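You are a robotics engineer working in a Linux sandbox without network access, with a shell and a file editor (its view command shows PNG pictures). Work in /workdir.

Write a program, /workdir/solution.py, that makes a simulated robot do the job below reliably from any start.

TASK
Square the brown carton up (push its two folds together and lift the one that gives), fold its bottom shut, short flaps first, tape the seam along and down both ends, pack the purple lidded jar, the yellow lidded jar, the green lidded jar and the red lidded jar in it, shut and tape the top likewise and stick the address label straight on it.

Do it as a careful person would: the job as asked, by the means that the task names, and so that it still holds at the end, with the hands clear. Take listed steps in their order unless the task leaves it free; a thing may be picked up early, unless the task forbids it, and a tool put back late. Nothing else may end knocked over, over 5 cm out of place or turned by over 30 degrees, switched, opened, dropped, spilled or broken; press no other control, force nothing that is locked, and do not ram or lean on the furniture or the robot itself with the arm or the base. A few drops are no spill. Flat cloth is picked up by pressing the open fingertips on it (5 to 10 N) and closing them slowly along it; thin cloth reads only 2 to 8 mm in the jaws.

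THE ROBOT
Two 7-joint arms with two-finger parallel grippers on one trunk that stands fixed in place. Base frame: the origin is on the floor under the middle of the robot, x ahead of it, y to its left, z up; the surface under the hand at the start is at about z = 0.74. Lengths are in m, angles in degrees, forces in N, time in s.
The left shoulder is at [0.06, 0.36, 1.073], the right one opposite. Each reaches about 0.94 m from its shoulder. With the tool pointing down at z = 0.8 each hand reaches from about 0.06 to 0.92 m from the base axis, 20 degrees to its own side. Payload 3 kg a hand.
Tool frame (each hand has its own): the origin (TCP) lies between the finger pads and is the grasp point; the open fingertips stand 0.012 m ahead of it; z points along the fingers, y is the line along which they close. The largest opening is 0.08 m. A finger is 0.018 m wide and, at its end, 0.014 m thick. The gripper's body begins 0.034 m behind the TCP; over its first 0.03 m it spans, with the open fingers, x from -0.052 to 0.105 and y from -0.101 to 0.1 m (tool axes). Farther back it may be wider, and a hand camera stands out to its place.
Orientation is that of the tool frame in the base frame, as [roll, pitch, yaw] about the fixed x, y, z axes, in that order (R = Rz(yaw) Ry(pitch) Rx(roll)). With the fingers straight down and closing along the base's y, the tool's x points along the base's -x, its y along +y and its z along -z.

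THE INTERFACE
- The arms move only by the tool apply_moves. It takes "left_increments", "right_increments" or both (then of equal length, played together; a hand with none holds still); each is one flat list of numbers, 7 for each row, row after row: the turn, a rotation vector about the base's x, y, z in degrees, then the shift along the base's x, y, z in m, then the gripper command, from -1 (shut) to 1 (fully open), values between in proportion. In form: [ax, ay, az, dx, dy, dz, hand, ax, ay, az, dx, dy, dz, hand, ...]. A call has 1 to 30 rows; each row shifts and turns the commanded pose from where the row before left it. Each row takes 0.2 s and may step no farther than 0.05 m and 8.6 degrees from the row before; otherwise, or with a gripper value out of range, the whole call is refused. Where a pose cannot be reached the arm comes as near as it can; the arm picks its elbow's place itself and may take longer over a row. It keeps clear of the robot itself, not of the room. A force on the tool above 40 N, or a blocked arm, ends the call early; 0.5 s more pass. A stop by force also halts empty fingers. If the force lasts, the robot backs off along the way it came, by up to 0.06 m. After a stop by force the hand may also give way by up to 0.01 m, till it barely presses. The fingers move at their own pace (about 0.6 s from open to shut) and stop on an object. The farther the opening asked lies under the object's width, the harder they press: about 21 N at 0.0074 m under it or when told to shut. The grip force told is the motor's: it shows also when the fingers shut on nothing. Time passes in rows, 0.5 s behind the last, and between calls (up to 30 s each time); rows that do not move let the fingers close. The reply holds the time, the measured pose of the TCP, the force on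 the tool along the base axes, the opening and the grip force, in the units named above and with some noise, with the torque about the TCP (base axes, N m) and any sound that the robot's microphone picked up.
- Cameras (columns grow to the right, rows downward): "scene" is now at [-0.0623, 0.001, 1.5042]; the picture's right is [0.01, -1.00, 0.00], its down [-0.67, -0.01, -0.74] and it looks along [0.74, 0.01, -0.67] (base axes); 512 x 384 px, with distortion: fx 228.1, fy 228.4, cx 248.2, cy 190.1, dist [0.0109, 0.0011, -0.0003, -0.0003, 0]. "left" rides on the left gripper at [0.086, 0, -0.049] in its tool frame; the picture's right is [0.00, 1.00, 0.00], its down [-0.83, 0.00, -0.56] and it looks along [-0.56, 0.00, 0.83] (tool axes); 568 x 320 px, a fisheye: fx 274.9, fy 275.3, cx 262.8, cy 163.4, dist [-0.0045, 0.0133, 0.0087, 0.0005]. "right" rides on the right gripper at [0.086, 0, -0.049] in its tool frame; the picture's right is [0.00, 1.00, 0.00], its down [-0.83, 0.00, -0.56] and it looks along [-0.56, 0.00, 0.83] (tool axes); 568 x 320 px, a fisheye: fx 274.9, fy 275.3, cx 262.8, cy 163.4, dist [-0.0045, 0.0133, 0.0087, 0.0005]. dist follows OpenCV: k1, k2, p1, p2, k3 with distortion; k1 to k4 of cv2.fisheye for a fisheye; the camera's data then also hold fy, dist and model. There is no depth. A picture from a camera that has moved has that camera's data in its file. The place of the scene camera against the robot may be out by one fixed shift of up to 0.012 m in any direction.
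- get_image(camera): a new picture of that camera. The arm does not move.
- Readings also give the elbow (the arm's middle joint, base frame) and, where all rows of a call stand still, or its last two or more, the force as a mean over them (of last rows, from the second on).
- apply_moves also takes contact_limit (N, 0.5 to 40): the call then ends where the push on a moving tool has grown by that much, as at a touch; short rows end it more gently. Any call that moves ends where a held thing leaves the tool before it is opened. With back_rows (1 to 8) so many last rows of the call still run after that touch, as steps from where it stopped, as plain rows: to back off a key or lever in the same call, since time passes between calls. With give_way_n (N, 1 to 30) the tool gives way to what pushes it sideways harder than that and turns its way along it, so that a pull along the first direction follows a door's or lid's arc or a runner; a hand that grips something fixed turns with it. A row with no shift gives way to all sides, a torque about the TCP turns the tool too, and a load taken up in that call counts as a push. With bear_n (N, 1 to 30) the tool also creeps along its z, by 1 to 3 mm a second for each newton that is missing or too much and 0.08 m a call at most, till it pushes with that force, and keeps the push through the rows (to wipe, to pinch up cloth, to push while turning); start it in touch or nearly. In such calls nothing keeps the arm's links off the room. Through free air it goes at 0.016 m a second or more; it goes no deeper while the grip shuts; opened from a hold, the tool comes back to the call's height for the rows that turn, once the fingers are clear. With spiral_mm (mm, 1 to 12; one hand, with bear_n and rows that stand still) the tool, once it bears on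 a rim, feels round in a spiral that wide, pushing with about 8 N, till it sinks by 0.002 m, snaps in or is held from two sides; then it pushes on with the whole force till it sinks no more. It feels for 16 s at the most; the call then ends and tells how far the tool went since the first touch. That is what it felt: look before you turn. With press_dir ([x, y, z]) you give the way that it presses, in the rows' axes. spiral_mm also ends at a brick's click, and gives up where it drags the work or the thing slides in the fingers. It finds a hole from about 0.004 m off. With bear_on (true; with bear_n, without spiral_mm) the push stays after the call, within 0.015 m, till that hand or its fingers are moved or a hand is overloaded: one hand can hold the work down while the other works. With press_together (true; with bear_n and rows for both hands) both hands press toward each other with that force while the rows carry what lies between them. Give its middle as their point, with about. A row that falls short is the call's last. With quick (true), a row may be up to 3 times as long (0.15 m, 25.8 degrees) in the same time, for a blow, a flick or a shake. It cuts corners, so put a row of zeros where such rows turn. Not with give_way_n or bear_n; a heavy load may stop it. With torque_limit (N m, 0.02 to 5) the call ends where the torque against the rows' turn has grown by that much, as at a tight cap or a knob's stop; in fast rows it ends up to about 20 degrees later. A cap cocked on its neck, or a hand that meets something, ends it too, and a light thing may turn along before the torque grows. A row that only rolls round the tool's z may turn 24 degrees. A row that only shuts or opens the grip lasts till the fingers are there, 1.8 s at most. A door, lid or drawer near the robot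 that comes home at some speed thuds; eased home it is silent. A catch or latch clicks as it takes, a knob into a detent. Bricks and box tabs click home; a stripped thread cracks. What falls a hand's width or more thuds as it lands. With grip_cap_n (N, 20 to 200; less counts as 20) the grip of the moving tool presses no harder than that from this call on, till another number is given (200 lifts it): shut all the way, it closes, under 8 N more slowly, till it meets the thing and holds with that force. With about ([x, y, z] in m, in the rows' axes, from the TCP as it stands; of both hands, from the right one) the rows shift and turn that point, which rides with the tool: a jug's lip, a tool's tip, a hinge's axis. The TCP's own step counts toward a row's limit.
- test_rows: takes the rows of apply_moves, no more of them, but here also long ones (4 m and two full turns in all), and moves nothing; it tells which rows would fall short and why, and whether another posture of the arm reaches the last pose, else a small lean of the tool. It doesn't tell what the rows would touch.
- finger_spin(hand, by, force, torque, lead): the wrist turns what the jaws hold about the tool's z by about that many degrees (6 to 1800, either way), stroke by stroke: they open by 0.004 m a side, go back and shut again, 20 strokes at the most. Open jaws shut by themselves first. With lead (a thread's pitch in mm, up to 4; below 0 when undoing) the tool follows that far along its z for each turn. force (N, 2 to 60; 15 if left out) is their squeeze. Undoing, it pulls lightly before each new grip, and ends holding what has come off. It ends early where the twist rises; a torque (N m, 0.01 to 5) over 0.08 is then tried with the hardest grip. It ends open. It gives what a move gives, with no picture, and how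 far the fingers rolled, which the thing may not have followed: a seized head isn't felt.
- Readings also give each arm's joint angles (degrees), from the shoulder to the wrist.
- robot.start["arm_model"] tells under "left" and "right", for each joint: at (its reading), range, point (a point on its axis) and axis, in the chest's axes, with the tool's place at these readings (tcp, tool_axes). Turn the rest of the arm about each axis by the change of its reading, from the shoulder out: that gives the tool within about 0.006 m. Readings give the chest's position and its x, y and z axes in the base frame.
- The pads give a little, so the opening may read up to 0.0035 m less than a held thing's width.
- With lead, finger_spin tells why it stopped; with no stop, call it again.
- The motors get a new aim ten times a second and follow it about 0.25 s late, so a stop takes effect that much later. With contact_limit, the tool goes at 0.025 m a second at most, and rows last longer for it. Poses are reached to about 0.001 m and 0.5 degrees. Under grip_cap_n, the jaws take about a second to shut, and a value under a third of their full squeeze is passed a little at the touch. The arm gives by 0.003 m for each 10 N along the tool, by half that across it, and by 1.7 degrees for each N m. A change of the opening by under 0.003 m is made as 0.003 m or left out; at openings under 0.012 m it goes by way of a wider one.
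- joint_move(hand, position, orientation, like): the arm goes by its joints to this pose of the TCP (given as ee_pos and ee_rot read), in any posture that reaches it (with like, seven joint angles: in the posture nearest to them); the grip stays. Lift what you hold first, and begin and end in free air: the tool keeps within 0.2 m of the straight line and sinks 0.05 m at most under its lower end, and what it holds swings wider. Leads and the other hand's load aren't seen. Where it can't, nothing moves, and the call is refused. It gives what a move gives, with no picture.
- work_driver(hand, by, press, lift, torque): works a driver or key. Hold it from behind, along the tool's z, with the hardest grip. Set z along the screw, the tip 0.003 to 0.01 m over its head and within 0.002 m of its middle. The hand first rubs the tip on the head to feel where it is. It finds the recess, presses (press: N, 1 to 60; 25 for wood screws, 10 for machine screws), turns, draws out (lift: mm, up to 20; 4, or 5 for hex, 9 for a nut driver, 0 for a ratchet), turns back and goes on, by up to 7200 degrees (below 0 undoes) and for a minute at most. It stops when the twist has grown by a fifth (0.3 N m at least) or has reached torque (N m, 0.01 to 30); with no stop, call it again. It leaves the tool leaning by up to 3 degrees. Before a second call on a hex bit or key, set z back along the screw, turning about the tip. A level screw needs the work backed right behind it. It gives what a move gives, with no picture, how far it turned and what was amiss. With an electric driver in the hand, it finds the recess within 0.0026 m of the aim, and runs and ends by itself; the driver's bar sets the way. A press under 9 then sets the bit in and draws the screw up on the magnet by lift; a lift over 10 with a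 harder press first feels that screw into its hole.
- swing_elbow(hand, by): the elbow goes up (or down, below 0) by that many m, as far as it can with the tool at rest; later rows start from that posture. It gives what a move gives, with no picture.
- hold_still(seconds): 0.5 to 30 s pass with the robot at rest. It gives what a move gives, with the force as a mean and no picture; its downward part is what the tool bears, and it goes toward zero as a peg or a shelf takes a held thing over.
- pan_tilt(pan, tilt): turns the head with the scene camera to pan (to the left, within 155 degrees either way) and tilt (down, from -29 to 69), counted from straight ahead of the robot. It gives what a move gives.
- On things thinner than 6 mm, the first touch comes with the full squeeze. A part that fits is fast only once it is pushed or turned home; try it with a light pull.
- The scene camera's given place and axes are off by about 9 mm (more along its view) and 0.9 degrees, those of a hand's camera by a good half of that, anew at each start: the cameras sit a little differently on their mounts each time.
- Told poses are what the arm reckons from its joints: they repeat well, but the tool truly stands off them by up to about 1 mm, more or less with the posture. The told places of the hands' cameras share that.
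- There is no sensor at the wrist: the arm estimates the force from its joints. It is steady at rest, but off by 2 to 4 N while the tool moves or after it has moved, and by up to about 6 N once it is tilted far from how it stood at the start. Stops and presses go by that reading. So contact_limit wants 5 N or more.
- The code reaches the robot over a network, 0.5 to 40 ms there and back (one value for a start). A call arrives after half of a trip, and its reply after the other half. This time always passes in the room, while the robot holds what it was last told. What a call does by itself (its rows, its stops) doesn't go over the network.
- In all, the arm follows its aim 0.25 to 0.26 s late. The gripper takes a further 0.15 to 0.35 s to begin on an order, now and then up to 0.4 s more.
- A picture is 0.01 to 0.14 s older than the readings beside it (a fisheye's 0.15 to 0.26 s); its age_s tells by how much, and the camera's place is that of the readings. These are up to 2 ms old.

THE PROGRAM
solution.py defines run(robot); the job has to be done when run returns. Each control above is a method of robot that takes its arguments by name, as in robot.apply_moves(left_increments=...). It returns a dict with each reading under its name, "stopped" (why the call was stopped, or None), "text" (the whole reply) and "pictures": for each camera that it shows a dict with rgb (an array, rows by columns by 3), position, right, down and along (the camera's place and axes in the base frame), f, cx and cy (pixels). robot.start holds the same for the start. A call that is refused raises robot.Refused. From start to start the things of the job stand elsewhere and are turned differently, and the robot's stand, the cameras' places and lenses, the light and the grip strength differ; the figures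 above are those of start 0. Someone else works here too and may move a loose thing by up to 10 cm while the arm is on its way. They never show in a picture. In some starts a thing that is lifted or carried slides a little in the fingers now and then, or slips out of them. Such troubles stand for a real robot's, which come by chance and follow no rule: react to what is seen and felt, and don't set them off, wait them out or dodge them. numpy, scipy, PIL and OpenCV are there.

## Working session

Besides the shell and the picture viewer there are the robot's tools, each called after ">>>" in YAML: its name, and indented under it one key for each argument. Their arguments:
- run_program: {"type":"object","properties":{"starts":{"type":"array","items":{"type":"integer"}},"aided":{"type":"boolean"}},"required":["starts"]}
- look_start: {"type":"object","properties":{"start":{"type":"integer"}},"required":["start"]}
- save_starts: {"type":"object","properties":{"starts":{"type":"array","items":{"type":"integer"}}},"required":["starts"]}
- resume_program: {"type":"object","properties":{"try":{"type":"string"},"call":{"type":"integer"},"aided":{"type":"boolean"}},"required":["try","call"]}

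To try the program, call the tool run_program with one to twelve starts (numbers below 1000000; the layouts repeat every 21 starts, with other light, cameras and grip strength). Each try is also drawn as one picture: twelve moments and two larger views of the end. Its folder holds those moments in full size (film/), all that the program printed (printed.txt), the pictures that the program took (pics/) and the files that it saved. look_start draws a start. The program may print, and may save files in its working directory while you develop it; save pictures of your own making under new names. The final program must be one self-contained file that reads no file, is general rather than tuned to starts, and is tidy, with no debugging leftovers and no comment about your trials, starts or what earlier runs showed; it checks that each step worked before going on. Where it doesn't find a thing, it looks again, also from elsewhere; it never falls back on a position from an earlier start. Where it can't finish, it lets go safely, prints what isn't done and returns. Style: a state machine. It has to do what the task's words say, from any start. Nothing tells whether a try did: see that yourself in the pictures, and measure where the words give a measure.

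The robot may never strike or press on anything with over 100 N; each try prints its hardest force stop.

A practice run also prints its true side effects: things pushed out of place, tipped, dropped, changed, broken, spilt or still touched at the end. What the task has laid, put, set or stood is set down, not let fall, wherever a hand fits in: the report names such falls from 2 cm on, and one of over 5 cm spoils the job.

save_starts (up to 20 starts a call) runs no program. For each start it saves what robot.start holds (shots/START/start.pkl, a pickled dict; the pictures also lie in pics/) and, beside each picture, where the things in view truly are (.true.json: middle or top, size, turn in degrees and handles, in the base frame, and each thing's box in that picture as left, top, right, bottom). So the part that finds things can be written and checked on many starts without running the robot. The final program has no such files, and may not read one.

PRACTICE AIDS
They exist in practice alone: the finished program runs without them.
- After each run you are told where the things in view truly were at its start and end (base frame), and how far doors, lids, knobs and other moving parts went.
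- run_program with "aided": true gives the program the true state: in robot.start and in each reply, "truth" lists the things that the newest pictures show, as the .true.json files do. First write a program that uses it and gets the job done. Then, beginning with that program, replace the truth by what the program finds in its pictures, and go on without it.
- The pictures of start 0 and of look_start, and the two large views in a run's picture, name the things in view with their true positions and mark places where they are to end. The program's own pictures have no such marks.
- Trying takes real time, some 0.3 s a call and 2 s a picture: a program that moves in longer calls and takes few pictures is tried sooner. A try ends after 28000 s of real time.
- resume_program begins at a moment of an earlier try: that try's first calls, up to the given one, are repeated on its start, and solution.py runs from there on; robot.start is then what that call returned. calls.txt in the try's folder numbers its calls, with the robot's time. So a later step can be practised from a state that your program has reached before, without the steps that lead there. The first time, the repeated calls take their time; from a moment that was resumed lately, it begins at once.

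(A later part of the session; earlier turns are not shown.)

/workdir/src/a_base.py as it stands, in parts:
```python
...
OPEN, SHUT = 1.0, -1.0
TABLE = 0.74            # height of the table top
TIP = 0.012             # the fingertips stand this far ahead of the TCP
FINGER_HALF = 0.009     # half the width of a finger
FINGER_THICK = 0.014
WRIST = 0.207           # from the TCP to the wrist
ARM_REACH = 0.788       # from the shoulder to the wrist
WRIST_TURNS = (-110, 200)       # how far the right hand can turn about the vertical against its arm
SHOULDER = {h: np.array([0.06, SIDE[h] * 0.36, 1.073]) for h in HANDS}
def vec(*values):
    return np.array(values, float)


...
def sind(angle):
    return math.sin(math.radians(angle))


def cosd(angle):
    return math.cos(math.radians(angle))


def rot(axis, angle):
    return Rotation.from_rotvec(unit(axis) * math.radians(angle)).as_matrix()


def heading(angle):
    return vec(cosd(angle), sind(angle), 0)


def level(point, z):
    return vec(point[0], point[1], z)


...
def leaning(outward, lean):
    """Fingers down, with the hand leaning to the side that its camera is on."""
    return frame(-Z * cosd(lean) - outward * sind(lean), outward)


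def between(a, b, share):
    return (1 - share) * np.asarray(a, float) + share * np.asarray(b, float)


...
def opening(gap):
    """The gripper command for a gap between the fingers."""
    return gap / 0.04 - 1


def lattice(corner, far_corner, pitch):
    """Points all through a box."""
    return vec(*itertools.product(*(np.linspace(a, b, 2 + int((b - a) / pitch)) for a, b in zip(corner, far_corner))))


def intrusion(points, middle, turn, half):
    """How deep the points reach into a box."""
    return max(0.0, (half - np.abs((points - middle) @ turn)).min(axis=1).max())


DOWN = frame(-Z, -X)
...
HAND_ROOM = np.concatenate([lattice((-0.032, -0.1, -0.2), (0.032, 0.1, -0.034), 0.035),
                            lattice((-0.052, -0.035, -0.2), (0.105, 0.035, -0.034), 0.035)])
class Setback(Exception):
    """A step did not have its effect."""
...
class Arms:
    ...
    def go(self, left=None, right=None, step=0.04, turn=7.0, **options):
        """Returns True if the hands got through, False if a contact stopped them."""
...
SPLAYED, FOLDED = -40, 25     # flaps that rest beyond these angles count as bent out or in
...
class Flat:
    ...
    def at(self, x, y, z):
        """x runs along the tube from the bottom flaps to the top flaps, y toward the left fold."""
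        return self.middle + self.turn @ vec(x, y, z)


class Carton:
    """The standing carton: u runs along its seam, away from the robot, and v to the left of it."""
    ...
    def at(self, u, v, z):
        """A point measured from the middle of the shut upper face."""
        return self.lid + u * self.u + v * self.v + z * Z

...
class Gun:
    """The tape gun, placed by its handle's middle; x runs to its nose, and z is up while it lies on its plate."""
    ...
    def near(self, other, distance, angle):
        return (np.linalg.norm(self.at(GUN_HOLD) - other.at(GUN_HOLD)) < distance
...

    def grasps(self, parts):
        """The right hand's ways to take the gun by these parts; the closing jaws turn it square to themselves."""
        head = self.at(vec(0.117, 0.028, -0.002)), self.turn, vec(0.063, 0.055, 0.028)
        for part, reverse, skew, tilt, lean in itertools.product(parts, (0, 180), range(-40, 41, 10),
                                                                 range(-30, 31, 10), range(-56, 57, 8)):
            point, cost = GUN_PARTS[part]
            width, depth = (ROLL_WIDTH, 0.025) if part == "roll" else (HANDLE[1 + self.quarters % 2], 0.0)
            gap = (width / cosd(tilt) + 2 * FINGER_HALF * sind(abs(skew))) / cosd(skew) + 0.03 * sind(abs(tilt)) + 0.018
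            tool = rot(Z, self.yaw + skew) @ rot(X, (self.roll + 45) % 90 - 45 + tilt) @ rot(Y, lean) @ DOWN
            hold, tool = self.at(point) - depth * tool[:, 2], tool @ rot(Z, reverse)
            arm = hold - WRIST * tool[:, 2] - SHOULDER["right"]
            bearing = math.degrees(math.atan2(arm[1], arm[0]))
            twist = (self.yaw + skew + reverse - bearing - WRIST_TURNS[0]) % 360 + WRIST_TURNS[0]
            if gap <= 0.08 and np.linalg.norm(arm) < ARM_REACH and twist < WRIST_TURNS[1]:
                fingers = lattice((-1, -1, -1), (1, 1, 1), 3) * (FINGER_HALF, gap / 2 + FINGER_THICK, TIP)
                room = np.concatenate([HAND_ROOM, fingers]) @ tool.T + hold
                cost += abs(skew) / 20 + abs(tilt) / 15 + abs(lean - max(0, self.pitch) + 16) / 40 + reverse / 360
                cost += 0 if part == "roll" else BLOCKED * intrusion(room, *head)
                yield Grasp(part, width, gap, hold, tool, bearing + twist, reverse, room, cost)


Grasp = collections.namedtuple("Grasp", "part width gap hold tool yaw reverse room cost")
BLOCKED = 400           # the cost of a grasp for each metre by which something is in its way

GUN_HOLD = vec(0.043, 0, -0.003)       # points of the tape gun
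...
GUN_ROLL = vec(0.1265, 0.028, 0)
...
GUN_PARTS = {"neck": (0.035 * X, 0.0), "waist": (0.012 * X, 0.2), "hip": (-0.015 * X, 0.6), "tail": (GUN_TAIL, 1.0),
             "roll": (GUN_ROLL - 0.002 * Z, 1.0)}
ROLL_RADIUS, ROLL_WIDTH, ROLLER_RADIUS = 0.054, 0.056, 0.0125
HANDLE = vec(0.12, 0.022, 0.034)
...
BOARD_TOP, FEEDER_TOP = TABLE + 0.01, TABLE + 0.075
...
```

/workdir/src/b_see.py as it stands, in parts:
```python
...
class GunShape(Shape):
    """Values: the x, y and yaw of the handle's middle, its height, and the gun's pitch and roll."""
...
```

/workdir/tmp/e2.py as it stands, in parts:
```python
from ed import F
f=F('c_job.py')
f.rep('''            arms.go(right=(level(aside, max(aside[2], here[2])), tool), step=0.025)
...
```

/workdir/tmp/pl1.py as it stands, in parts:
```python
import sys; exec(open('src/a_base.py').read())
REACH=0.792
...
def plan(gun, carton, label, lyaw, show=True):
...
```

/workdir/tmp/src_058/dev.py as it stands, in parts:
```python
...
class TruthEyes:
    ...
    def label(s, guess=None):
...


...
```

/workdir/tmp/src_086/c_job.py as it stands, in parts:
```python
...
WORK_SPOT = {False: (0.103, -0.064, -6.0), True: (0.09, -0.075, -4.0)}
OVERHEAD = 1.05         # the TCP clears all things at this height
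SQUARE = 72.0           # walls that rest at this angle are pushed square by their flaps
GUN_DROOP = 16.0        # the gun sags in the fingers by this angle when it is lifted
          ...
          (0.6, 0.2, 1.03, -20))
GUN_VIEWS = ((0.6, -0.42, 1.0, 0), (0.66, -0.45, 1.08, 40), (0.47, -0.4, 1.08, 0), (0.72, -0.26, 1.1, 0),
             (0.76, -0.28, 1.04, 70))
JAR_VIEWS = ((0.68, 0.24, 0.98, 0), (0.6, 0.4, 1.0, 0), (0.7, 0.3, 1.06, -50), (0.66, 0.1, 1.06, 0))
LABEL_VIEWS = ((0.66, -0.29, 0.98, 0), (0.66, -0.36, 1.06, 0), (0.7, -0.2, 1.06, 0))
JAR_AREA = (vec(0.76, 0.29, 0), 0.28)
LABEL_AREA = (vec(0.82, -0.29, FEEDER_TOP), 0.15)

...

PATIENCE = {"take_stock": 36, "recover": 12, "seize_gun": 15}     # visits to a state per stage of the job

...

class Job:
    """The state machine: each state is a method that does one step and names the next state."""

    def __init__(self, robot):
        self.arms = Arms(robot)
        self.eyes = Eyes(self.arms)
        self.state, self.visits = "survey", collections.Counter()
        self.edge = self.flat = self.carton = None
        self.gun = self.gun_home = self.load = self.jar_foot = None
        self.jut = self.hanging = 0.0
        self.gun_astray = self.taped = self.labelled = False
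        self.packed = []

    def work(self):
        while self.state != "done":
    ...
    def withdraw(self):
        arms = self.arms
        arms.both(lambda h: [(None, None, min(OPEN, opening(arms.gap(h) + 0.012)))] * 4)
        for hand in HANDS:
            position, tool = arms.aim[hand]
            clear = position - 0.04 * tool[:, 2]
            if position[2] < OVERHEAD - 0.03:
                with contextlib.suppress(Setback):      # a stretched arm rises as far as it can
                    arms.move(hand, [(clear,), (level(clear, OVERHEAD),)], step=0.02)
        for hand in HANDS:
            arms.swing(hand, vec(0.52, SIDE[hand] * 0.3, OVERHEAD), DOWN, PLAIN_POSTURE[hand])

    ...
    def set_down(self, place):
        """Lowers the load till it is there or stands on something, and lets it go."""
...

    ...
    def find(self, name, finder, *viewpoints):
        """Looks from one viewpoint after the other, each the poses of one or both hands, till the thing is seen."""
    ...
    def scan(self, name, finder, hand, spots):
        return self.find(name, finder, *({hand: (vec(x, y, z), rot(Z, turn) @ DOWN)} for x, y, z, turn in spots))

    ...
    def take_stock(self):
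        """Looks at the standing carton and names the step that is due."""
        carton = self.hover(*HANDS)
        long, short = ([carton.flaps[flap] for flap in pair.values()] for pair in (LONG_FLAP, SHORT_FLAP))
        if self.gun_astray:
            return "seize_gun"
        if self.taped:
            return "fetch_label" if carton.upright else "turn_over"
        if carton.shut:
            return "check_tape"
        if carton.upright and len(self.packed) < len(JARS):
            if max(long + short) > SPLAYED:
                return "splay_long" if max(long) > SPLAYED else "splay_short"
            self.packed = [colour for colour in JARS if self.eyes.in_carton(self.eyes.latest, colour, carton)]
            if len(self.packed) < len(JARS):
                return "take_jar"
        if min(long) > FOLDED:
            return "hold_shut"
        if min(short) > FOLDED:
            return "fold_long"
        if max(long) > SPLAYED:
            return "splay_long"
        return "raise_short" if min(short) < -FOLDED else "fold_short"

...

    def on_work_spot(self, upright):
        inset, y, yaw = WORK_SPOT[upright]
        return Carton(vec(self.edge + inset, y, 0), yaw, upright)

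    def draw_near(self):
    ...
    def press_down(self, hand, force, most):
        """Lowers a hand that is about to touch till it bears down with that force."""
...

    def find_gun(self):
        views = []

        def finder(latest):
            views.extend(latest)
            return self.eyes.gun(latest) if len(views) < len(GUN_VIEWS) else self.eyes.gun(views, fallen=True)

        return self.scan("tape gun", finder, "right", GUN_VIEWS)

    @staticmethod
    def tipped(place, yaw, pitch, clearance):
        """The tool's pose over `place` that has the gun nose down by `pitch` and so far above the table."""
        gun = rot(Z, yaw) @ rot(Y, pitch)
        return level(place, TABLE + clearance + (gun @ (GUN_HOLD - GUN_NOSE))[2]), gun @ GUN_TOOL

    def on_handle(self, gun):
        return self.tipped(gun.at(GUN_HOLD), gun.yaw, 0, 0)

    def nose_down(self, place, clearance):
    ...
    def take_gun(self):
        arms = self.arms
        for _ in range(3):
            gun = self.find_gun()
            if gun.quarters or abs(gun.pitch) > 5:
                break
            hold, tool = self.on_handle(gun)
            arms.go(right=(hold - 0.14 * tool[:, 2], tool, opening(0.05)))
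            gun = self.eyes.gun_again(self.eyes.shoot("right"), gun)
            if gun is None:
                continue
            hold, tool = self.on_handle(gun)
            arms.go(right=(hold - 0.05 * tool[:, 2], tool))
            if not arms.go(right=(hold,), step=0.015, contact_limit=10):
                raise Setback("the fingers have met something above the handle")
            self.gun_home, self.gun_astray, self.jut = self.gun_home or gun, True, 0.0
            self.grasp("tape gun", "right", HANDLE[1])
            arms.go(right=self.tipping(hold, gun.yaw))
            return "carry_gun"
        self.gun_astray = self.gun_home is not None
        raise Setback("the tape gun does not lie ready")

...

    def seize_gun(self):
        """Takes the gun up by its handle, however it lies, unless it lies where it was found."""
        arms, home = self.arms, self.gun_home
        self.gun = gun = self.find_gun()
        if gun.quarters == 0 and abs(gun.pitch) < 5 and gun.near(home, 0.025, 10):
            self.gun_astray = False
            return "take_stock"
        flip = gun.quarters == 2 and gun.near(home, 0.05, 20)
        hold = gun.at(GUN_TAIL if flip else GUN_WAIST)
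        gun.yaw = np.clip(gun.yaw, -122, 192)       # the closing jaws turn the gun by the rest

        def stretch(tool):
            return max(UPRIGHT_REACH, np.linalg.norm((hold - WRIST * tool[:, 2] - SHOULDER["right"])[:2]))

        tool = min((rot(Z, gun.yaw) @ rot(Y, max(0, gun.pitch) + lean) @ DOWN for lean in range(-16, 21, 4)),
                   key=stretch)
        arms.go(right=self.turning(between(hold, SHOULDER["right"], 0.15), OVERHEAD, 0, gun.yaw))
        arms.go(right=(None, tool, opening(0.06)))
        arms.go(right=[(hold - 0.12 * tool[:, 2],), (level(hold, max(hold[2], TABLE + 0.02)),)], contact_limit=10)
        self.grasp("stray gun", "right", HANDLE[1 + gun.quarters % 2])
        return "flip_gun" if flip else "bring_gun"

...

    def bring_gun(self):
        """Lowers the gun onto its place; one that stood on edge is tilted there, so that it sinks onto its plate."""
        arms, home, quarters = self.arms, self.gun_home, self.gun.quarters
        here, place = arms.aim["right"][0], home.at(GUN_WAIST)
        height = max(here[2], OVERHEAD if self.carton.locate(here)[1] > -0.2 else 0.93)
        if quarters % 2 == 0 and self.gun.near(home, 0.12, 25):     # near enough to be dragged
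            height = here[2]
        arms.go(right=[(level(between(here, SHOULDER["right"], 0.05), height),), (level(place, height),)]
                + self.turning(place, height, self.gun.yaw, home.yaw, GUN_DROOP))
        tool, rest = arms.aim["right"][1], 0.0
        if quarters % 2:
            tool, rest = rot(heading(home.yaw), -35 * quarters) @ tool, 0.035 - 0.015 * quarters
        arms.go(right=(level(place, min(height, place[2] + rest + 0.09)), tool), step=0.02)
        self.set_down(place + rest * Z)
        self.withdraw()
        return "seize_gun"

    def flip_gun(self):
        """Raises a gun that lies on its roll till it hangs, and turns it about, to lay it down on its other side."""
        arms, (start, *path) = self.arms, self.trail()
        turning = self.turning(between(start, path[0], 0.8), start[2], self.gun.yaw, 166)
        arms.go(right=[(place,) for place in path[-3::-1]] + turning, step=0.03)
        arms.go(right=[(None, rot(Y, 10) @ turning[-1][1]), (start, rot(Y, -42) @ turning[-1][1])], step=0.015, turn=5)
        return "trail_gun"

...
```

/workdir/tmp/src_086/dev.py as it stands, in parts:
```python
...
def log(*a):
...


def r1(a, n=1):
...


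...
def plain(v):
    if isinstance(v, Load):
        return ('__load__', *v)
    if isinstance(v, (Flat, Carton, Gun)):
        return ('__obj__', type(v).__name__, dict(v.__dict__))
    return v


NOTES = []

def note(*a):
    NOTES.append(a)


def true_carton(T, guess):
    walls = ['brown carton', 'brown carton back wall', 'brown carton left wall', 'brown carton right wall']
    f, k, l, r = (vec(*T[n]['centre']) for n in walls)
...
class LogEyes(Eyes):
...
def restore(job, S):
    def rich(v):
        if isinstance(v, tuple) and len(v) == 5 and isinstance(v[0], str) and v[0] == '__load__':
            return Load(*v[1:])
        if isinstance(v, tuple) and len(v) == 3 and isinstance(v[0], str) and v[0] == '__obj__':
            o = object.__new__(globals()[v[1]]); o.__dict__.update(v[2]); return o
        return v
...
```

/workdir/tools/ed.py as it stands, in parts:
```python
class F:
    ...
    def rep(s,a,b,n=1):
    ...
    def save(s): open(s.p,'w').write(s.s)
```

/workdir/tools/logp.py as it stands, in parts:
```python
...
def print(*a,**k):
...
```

```bash
cd /workdir/tools; cat > /tmp/e3.py <<'E'
from ed import F
f=F('a_base.py')
f.rep('''WRIST = 0.207           # from the TCP to the wrist
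ARM_REACH = 0.788       # from the shoulder to the wrist
''','''WRIST = 0.207           # from the TCP back to the wrist,
WRIST_OFFSET = 0.088    # which lies this far beside the tool's axis
ARM_REACH = 0.712       # from the shoulder to the wrist
UPRIGHT_REACH = 0.788   # from the shoulder to the TCP, with the fingers straight down
''')
f.span('''    def grasps(self, parts):''','''Grasp = collections''','''    def grasps(self, parts):
        """The right hand's ways to take the gun by these parts; the closing jaws turn it square to themselves."""
        head = self.at(vec(0.117, 0.028, -0.002)), self.turn, vec(0.063, 0.055, 0.028)
        for part, reverse, skew, tilt, lean in itertools.product(parts, (0, 180), range(-40, 41, 10),
                                                                 range(-30, 31, 10), range(-64, 65, 8)):
            point, cost = GUN_PARTS[part]
            width, depth = (ROLL_WIDTH, 0.036) if part == "roll" else (HANDLE[1 + self.quarters % 2], 0.0)
            span = (width / cosd(tilt) + 2 * FINGER_HALF * sind(abs(skew))) / cosd(skew) + 0.03 * sind(abs(tilt))
            tool = rot(Z, self.yaw + skew) @ rot(X, (self.roll + 45) % 90 - 45 + tilt) @ rot(Y, lean) @ DOWN
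            hold, tool = self.at(point) - depth * tool[:, 2], tool @ rot(Z, reverse)
            arm = hold - WRIST * tool[:, 2] - SHOULDER["right"]
            reach = math.hypot(np.linalg.norm(arm @ tool[:, :2]) - WRIST_OFFSET, arm @ tool[:, 2])
            bearing = math.degrees(math.atan2(arm[1], arm[0]))
            twist = (self.yaw + skew + reverse - bearing - WRIST_TURNS[0]) % 360 + WRIST_TURNS[0]
            if span < 0.063 and reach < ARM_REACH and twist < WRIST_TURNS[1]:
                gap = min(0.08, span + 0.024)
                fingers = lattice(-np.ones(3), np.ones(3), 3) * (FINGER_HALF, gap / 2 + FINGER_THICK, TIP)
                room = np.concatenate([HAND_ROOM, fingers]) @ tool.T + hold
                cost += abs(skew) / 20 + abs(tilt) / 15 + abs(lean - max(0, self.pitch) + 16) / 40 + reverse / 360
                cost += BLOCKED * max(0.0, TABLE + 0.003 - room[:, 2].min(), 0 if depth else intrusion(room, *head))
                yield Grasp(part, width, gap, hold, tool, bearing + twist, reverse, room, cost)


''')
f.rep('ROLL_RADIUS, ROLL_WIDTH, ROLLER_RADIUS = 0.054, 0.056, 0.0125','ROLL_RADIUS, ROLL_WIDTH, ROLLER_RADIUS = 0.054, 0.052, 0.0125')
f.rep('"roll": (GUN_ROLL - 0.002 * Z, 1.0)}','"roll": (GUN_ROLL, 1.0)}')
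f.save()

f=F('c_job.py')
f.rep('''OVERHEAD = 1.05 ''','''BERTHS = ((0.1, 0.06, -4.0), (0.093, -0.22, -4.0))      # where it is slid to make room for taking up a fallen gun
OVERHEAD = 1.05 ''')
f.span('GUN_VIEWS = (','JAR_VIEWS = (','''GUN_VIEWS = ((0.6, -0.42, 1.0, 0), (0.66, -0.45, 1.08, 40), (0.47, -0.4, 1.08, 0))
STRAY_VIEWS = {"left": ((0.62, 0.06, 1.12, 0), (0.8, 0.12, 1.08, -70), (0.7, 0.25, 1.1, -90), (0.5, 0.32, 1.08, -30)),
               "right": (*GUN_VIEWS[1:], (0.72, -0.26, 1.1, 0), (0.8, -0.3, 1.1, 90))}
''')
f.rep('''"recover": 12, "seize_gun": 15}''','''"recover": 12, "seize_gun": 18, "slide_carton": 9}''')
f.rep('''        self.gun = self.gun_home = self.load = self.jar_foot = None
''','''        self.gun = self.gun_home = self.gun_grasp = self.berth = self.load = self.jar_foot = None
''')
f.rep('''        self.packed = []

''','''        self.packed, self.misses = [], collections.Counter()

''')
f.rep('''            return "seize_gun"
        if self.taped:
''','''            return "seize_gun"
        self.berth = spot = self.on_work_spot(carton.upright)
        if min(long) > FOLDED and (np.abs(carton.lid - spot.lid).max() > 0.025 or abs(carton.yaw - spot.yaw) > 9):
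            return "slide_carton"
        if self.taped:
''')
f.rep('''    def on_work_spot(self, upright):
        inset, y, yaw = WORK_SPOT[upright]
        return Carton(vec(self.edge + inset, y, 0), yaw, upright)
''','''    def on_work_spot(self, upright, spot=None):
        inset, y, yaw = spot or WORK_SPOT[upright]
        return Carton(vec(self.edge + inset, y, 0), yaw, upright)
''')
f.span('    def find_gun(self):','    @staticmethod\n    def tipped','''    def slide_carton(self):
        """Presses both long flaps down and so draws the carton to its berth."""
        arms, carton, berth = self.arms, self.carton, self.berth
        arms.go(left=(vec(0.5, 0.32, 1.08), DOWN),
                right=[(level(carton.lid, OVERHEAD), leaning(-carton.u, 0), OPEN), (carton.at(0, 0, 0.06),)])
        arms.go(right=(carton.at(0, 0, 0.02),), step=0.008)
        self.press_down("right", 16, 0.03)
        berth.flaps, berth.shut, self.carton = carton.flaps, carton.shut, berth
        arms.go(right=(level(berth.lid, arms.aim["right"][0][2]), leaning(-berth.u, 0)), step=0.01, turn=2)
        arms.go(right=(berth.at(0, 0, 0.06),), step=0.01)
        arms.go(right=(berth.at(-0.03, -0.09, 0.14),))
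        return "take_stock"

''')
f.span('''        arms = self.arms
        for _ in range(3):
            gun = self.find_gun()''','''            hold, tool = self.on_handle(gun)
            arms.go(right=(hold - 0.14''','''        arms, self.gun_astray = self.arms, self.gun_home is not None
        for _ in range(3):
            gun = self.scan("tape gun", self.eyes.gun, "right", GUN_VIEWS)
''')
f.rep('''        self.gun_astray = self.gun_home is not None
        raise Setback("the tape gun does not lie ready")''','''        raise Setback("the tape gun does not lie ready")''')
f.span('    def seize_gun(self):','    @staticmethod\n    def turning','''    def at_home(self, gun):
        return gun is not None and gun.quarters == 0 and abs(gun.pitch) < 5 and gun.near(self.gun_home, 0.025, 10)

    def find_gun(self):
        """One look at its place may do; else both hands look all over the table. Also gives the label feeder's box."""
        views = self.scan("tape gun", list, "right", GUN_VIEWS[:1])
        gun = self.eyes.gun(views)
        if self.at_home(gun):
            return gun, []
        for spots in zip(*STRAY_VIEWS.values()):
            views += self.find("tape gun", list, {h: looking(*spot) for h, spot in zip(STRAY_VIEWS, spots)})
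        gun = self.eyes.gun(views, fallen=True)
        if gun is None:
            raise Setback("the tape gun is not to be seen")
        labels = filter(None, (self.eyes.label([view], *LABEL_AREA, 0, 20) for view in views[::-2]))
        return gun, [(level(middle, TABLE) + 0.013 * heading(yaw), rot(Z, yaw), FEEDER_ROOM)
                     for middle, yaw in itertools.islice(labels, 1)]

    def plan_grasp(self, parts, boxes):
        """The handiest free grasp of the gun, and where the carton has to stand for it."""
        carton, outline = self.carton, self.gun.at(0 * X) + GunShape(False).outline[:, 0] @ self.gun.turn.T
        berths = {None: (carton, 0.0)}
        for spot in BERTHS:
            berth = self.on_work_spot(carton.upright, spot)
            way = [Carton(place, berth.yaw, berth.upright) for place in np.linspace(carton.lid, berth.lid, 5)[1:]]
            berths[spot] = berth, 1.5 + BLOCKED / 8 * max(intrusion(outline, *place.room()) for place in way)
        plans = [(grasp.cost + effort + 1.5 * self.misses[grasp.part]
                  + BLOCKED * sum(intrusion(grasp.room, *box) for box in (berth.room(), *boxes)), grasp, berth)
                 for grasp in self.gun.grasps(parts) for berth, effort in berths.values()]
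        cost, grasp, berth = min(plans, key=lambda plan: plan[0], default=(np.inf, None, None))
        note("plan", cost, grasp, berth)
        if cost > 15:
            raise Setback("no hand can get at the tape gun")
        return grasp, berth

    def seize_gun(self):
        """Takes the gun up, however it lies, unless it lies where it was found."""
        arms = self.arms
        self.gun, boxes = gun, _ = self.find_gun()
        if self.at_home(gun):
            self.gun_astray = False
            return "take_stock"
        flip = gun.quarters == 2 and gun.near(self.gun_home, 0.05, 20)
        parts = ["tail"] if flip else [part for part in GUN_PARTS if part != "roll" or gun.quarters % 2]
        self.gun_grasp, self.berth = grasp, berth = self.plan_grasp(parts, boxes)
        if berth is not self.carton:
            return "slide_carton"
        self.misses[grasp.part] += 1
        before = grasp.hold - 0.06 * grasp.tool[:, 2]
        above = level(between(before, SHOULDER["right"], 0.08), OVERHEAD)
        arms.go(right=self.turning(above, OVERHEAD, 90, grasp.yaw))
        arms.go(right=(None, grasp.tool, opening(grasp.gap)))
        arms.go(right=[(level(before, max(before[2], 0.95)),), (before,), (grasp.hold,)], contact_limit=10)
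        self.grasp("stray gun", "right", grasp.width)
        self.misses.clear()
        return "flip_gun" if flip else "bring_gun"

''')
f.span('    def bring_gun(self):','    def flip_gun(self):','''    def bring_gun(self):
        """Lowers the gun onto its place; one that stood on edge is tilted there, so that it sinks onto its plate."""
        arms, home, grasp, quarters = self.arms, self.gun_home, self.gun_grasp, self.gun.quarters
        (here, tool), place = arms.aim["right"], home.at(GUN_PARTS[grasp.part][0])
        height = 1.15 if here[1] > min(-0.27, self.carton.lid[1] - 0.15) else max(here[2], 0.93)
        if quarters % 2 == 0 and self.gun.near(home, 0.12, 25):     # near enough to be dragged
            height = here[2]
        drawn_in = between(here, SHOULDER["right"], 0.5 * (height - 0.9) * (height > 1))
        arms.go(right=[(level(here, min(height, max(here[2], 0.95))),), (level(drawn_in, height),)], step=0.03)
        turning = self.turning(place, height, grasp.yaw, min(home.yaw + grasp.reverse, 190),
                               GUN_DROOP * cosd(grasp.reverse))
        arms.go(right=turning)
        tool = rot(heading(home.yaw), -35 * quarters * (quarters % 2)) @ turning[-1][1]
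        place = place + 0.02 * (quarters % 2) * Z
        arms.go(right=(level(place, min(height, place[2] + 0.11)), tool), step=0.02)
        self.set_down(place)
        self.withdraw()
        return "seize_gun"

''')
f.rep('''*({hand: (vec(x, y, z), rot(Z, turn) @ DOWN)} for x, y, z, turn in spots))''','''*({hand: looking(*spot)} for spot in spots))''')
f.rep('''

class Job:
''','''

def looking(x, y, z, turn):
    return vec(x, y, z), rot(Z, turn) @ DOWN


class Job:
''')
f.rep('''LABEL_AREA = (''','''FEEDER_ROOM = vec(0.079, 0.066, FEEDER_TOP + 0.003 - TABLE)      # half of the box around the feeder and its label
LABEL_AREA = (''')
f.save()
f=F('dev.py')
f.rep('''def note(*a):
    NOTES.append(a)
''','''def note(*a):
    if a[0] == 'plan':
        g, b = a[2:]
        return log(f'   PLAN cost {a[1]:.1f}', *((g.part, f'own {g.cost:.1f} gap {g.gap * 1000:.0f} yaw {g.yaw:.0f} rev {g.reverse} z{r1(g.tool[:, 2], 2)} berth {r1(b.lid[:2] * 1000, None)}') if g else ()))
    NOTES.append(a)
''')
f.rep('''    if isinstance(v, Load):
''','''    if isinstance(v, Grasp):
        return ('__grasp__', *v)
    if isinstance(v, Load):
''')
f.rep('''    def rich(v):
''','''    def rich(v):
        if isinstance(v, tuple) and len(v) == 10 and isinstance(v[0], str) and v[0] == '__grasp__':
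            return Grasp(*v[1:])
''')
f.save()
E
PYTHONPATH=.:$PYTHONPATH python3 /tmp/e3.py; cd ..; grep -n "GUN_WAIST\|find_gun" src/*.py
cat > tmp/pl2.py <<'E'
import glob,time
exec(''.join(open(f).read() for f in sorted(glob.glob('src/[a-z]_*.py'))))
def note(*a):
    g,b=a[2:]
    print(n,f'{a[1]:.1f}',*((g.part,f'own {g.cost:.1f} gap {g.gap*1000:.0f} yaw {g.yaw:.0f} rev {g.reverse} z{np.round(g.tool[:,2],2)} berth {b.lid[1]:.2f}') if g else ()),f'{time.time()-t:.1f}s')
C=dict(a=((818,-201,772),188,-22,270,(851,-284)),c=((693,-213,772),-99,-22,270,(840,-285)),d=((830,33,769),-104,0,0,(851,-284)),e=((829,-28,769),-112,0,0,(848,-295)),
 f=((971,41,762),-103,-3,179,(825,-290)),g=((770,-165,772),203,-21,269,(830,-277)),h=((764,81,772),-72,-21,270,(836,-275)),i=((898,53,761),-89,-3,179,(840,-289)),
 j=((797,-38,769),-139,0,0,(834,-292)),k=((907,-58,772),-126,-21,270,(840,-285)),b=((1022,-87,888),170,34,270,(840,-285)),
 l=((594,-14,773),-65,-3,179,(840,-285)),m=((832,-166,769),186,0,0,(848,-295)),n=((860,-152,773),200,-21,270,(836,-275)),o=((736,-376,763),144,-2,181,(818,-289)),home=((640,-440,769),25,0,0,(840,-285)))
J=object.__new__(Job); J.edge=0.552; J.misses=collections.Counter()
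for n,(h,y,p,r,lab) in C.items():
    J.gun=Gun(vec(*h)/1000,y,p,r); J.carton=Carton(vec(.648,-.075,0),-5,False); t=time.time()
    try: J.plan_grasp([q for q in GUN_PARTS if q!='roll' or J.gun.quarters%2],[(vec(*lab,740)/1000+0.013*X,np.eye(3),FEEDER_ROOM)])
    except Setback: pass
E
python3 tmp/pl2.py
```

```text
src/c_job.py:638:    def find_gun(self):
src/c_job.py:673:        self.gun, boxes = gun, _ = self.find_gun()
a 2.5 roll own 1.0 gap 76 yaw 188 rev 0 z[-0.27 -0.04 -0.96] berth 0.06 1.1s
c 1.0 roll own 1.0 gap 76 yaw -99 rev 0 z[-0.04 -0.27 -0.96] berth -0.07 1.4s
d 5.9 neck own 3.3 gap 61 yaw 86 rev 180 z[ 0.34 -0.02 -0.94] berth -0.22 0.5s
e 4.7 neck own 2.6 gap 60 yaw 88 rev 180 z[ 0.17 -0.01 -0.98] berth 0.06 0.7s
f inf 0.4s
g 2.5 roll own 1.0 gap 76 yaw 203 rev 0 z[-0.26 -0.09 -0.96] berth 0.06 1.3s
h 2.2 waist own 2.2 gap 74 yaw -62 rev 0 z[ 0.47 -0.21 -0.86] berth -0.07 0.7s
i inf 0.4s
j 5.9 neck own 0.4 gap 46 yaw 221 rev 0 z[ 0.  0. -1.] berth -0.22 0.9s
k 3.4 roll own 1.9 gap 76 yaw 54 rev 180 z[ 0.  0. -1.] berth 0.06 0.5s
b 3.5 roll own 1.9 gap 76 yaw 170 rev 0 z[ 0.82 -0.14 -0.56] berth -0.22 0.5s
l 5.5 neck own 0.0 gap 46 yaw -65 rev 0 z[ 0.1  -0.26 -0.96] berth -0.22 1.7s
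m 1.7 waist own 1.3 gap 52 yaw 186 rev 0 z[ 0.02 -0.17 -0.98] berth -0.07 1.1s
n 2.7 roll own 1.2 gap 76 yaw 200 rev 0 z[-0.13 -0.05 -0.99] berth 0.06 0.9s
o 3.2 tail own 3.2 gap 68 yaw 104 rev 0 z[-0.11  0.39 -0.91] berth -0.07 1.7s
home 0.0 neck own 0.0 gap 46 yaw 25 rev 0 z[ 0.25  0.12 -0.96] berth -0.07 1.5s
```

```bash
cd /workdir; ls; cat exp/s9.py; cat exp/d9.py; wc -l src/*.py
```

```text
exp
pics
runs
shots
solution.py
src
start0
tmp
tools
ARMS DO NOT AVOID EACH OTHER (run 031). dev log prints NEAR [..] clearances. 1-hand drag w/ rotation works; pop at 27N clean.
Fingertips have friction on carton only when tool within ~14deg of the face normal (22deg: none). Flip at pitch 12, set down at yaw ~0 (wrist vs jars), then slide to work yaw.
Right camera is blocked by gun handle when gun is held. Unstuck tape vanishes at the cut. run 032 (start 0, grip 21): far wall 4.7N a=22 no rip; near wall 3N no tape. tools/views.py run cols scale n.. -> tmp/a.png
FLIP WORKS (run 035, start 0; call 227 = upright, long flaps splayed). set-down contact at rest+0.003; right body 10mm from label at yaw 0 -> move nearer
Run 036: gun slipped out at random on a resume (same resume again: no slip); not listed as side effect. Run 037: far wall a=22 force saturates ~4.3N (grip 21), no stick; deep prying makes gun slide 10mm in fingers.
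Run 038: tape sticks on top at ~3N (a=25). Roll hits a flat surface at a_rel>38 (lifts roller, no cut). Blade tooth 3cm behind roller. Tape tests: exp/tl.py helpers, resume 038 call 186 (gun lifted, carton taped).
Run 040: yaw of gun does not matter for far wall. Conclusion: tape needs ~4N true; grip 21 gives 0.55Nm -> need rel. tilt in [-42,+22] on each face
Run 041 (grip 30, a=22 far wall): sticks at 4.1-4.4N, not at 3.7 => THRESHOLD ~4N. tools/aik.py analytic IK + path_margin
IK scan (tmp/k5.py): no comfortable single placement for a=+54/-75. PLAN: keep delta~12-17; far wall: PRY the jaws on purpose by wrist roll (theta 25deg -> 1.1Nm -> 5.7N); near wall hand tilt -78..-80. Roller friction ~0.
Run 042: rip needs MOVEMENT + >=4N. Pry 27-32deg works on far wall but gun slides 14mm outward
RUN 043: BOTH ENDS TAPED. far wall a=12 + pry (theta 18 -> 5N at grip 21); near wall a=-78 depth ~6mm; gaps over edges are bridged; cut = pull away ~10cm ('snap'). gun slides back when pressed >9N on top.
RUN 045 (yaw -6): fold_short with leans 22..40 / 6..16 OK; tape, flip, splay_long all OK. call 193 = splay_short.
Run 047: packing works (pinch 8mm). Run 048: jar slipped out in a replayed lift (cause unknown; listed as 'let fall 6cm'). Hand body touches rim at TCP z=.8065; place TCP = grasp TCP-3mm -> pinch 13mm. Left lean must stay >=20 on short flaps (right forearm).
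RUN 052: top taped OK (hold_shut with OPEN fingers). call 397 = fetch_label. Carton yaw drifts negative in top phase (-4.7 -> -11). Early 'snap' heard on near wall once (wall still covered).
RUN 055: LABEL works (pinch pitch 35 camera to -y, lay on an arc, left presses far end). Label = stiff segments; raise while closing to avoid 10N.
Run 057: long replays on start 0 can diverge (random slips). Label pinch at pitch 42 w/ raise 20mm OK (use swing like=(-50,57,58,108,-135,25,10)).
SEED=1; PICK=[1,2,2,2,2,2,3]; COUNT=3; STOP_AT='turn_over'; TOP=False; VIEWS=True; FAILS=1; FINISH=False
# real carton; the fingers let go of the gun for a moment while the hand moves on
import random
INJ = dict(plan=None, rows=0, state=None, fails=0, fresh=False)
KINDS = [('take_gun', 12, 34), ('carry_gun', 0, 6), ('carry_gun', 5, 15), ('tape_far_end', 8, 27), ('lay_gun', 12, 20)]
def gun_truth(job, tag):
    P = job.arms.robot; P.fresh = set()
    for c in ('scene', 'right', 'left'):
        _call(job.arms, 'get_image', camera=c)
    t = P.things.get('red tape gun')
    log('   GUNTRUTH', tag, *(('fresh' if 'red tape gun' in P.fresh else 'stale', r1(vec(*t['centre']) * 1000, None), r1(vec(*t['handles'][0]) * 1000, None), t['yaw'], t['tilt']) if t else ()))

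_call = Arms.call
def call(self, control, **kw):
    job = self.robot.job
    if INJ['plan'] is None and job.gun_home is not None:
        rng = random.Random(SEED + int(job.gun_home.yaw * 1e4))
        INJ['plan'] = [(KINDS[k][0], rng.randrange(*KINDS[k][1:])) for k in sorted(rng.choices(PICK, k=COUNT), key=lambda k: k == 4)]
        log('   PLAN', INJ['plan'])
    if INJ['state'] != job.state:
        INJ['state'], INJ['rows'] = job.state, 0
    plan = INJ['plan']
    if control != 'apply_moves' or list(kw) != ['right_increments'] or not plan or job.load is None or job.state != plan[0][0] \
            or job.carton.upright != TOP:
        return _call(self, control, **kw)
    rows = np.reshape(kw['right_increments'], (-1, 7)).copy()
    k = plan[0][1] - INJ['rows']
    INJ['rows'] += len(rows)
    if k >= len(rows):
        return _call(self, control, **kw)
    spec = plan.pop(0)
    rows = np.vstack([rows, [[0, 0, 0, 0, 0, 0, -1]] * 8])[:30]
    rows[k:k + 3, 6] = opening(0.036)
    r = dict(_call(self, control, right_increments=rows.ravel().tolist()))
    log('   INJECTED', spec, 'gap', self.gap('right'))
    if self.gap('right') < 0.005:
        _call(self, 'hold_still', seconds=1)
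        r['stopped'], INJ['fresh'] = 'INJ: the held thing left the tool', True
    return r
Arms.call = call

EXTRA = [((0.8, -0.3, 1.1, 90, 0), (0.7, 0.25, 1.1, -90, 0)), ((0.76, -0.16, 1.1, 10, 25), (0.6, 0.3, 1.1, -40, 20)),
         ((0.6, -0.3, 1.1, 20, 20), (0.8, 0.12, 1.08, -70, 0)), ((0.66, -0.36, 1.05, 100, 0), (0.62, 0.06, 1.12, 0, 0))]
_step = Job.step
def step(self):
    if self.state == 'seize_gun' and INJ['fresh']:
        INJ['fresh'] = False
        first = self.arms.robot.n
        for pair in EXTRA if VIEWS else ():
            with contextlib.suppress(Setback):
                self.arms.go(**{h: (vec(x, y, z), rot(Z, t) @ rot(Y, -l) @ DOWN, OPEN) for h, (x, y, z, t, l) in zip(('right', 'left'), pair)})
            self.eyes.shoot(*HANDS)
        if VIEWS:
            self.withdraw()
        gun_truth(self, f'dropped views {first}..{self.arms.robot.n}')
        snapshot(self)
    if self.state == 'take_stock' and not self.gun_astray:
        INJ['fails'] = 0
        for k in [k for k in self.visits if k[0] != 'take_stock']:
            del self.visits[k]
        self.visits.clear()
        if INJ['plan'] == [] and not FINISH:
            log('   DRILL END all recovered')
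            raise Halt
    if self.state == 'recover':
        INJ['fails'] += 1
    if INJ['fails'] > FAILS or self.arms.reading['time'] > 1800 or self.state == STOP_AT:
        log('   DRILL END', self.state, INJ)
        raise Halt
    return _step(self)
Job.step = step
   350 src/a_base.py
   575 src/b_see.py
   961 src/c_job.py
   283 src/dev.py
  2169 total
```

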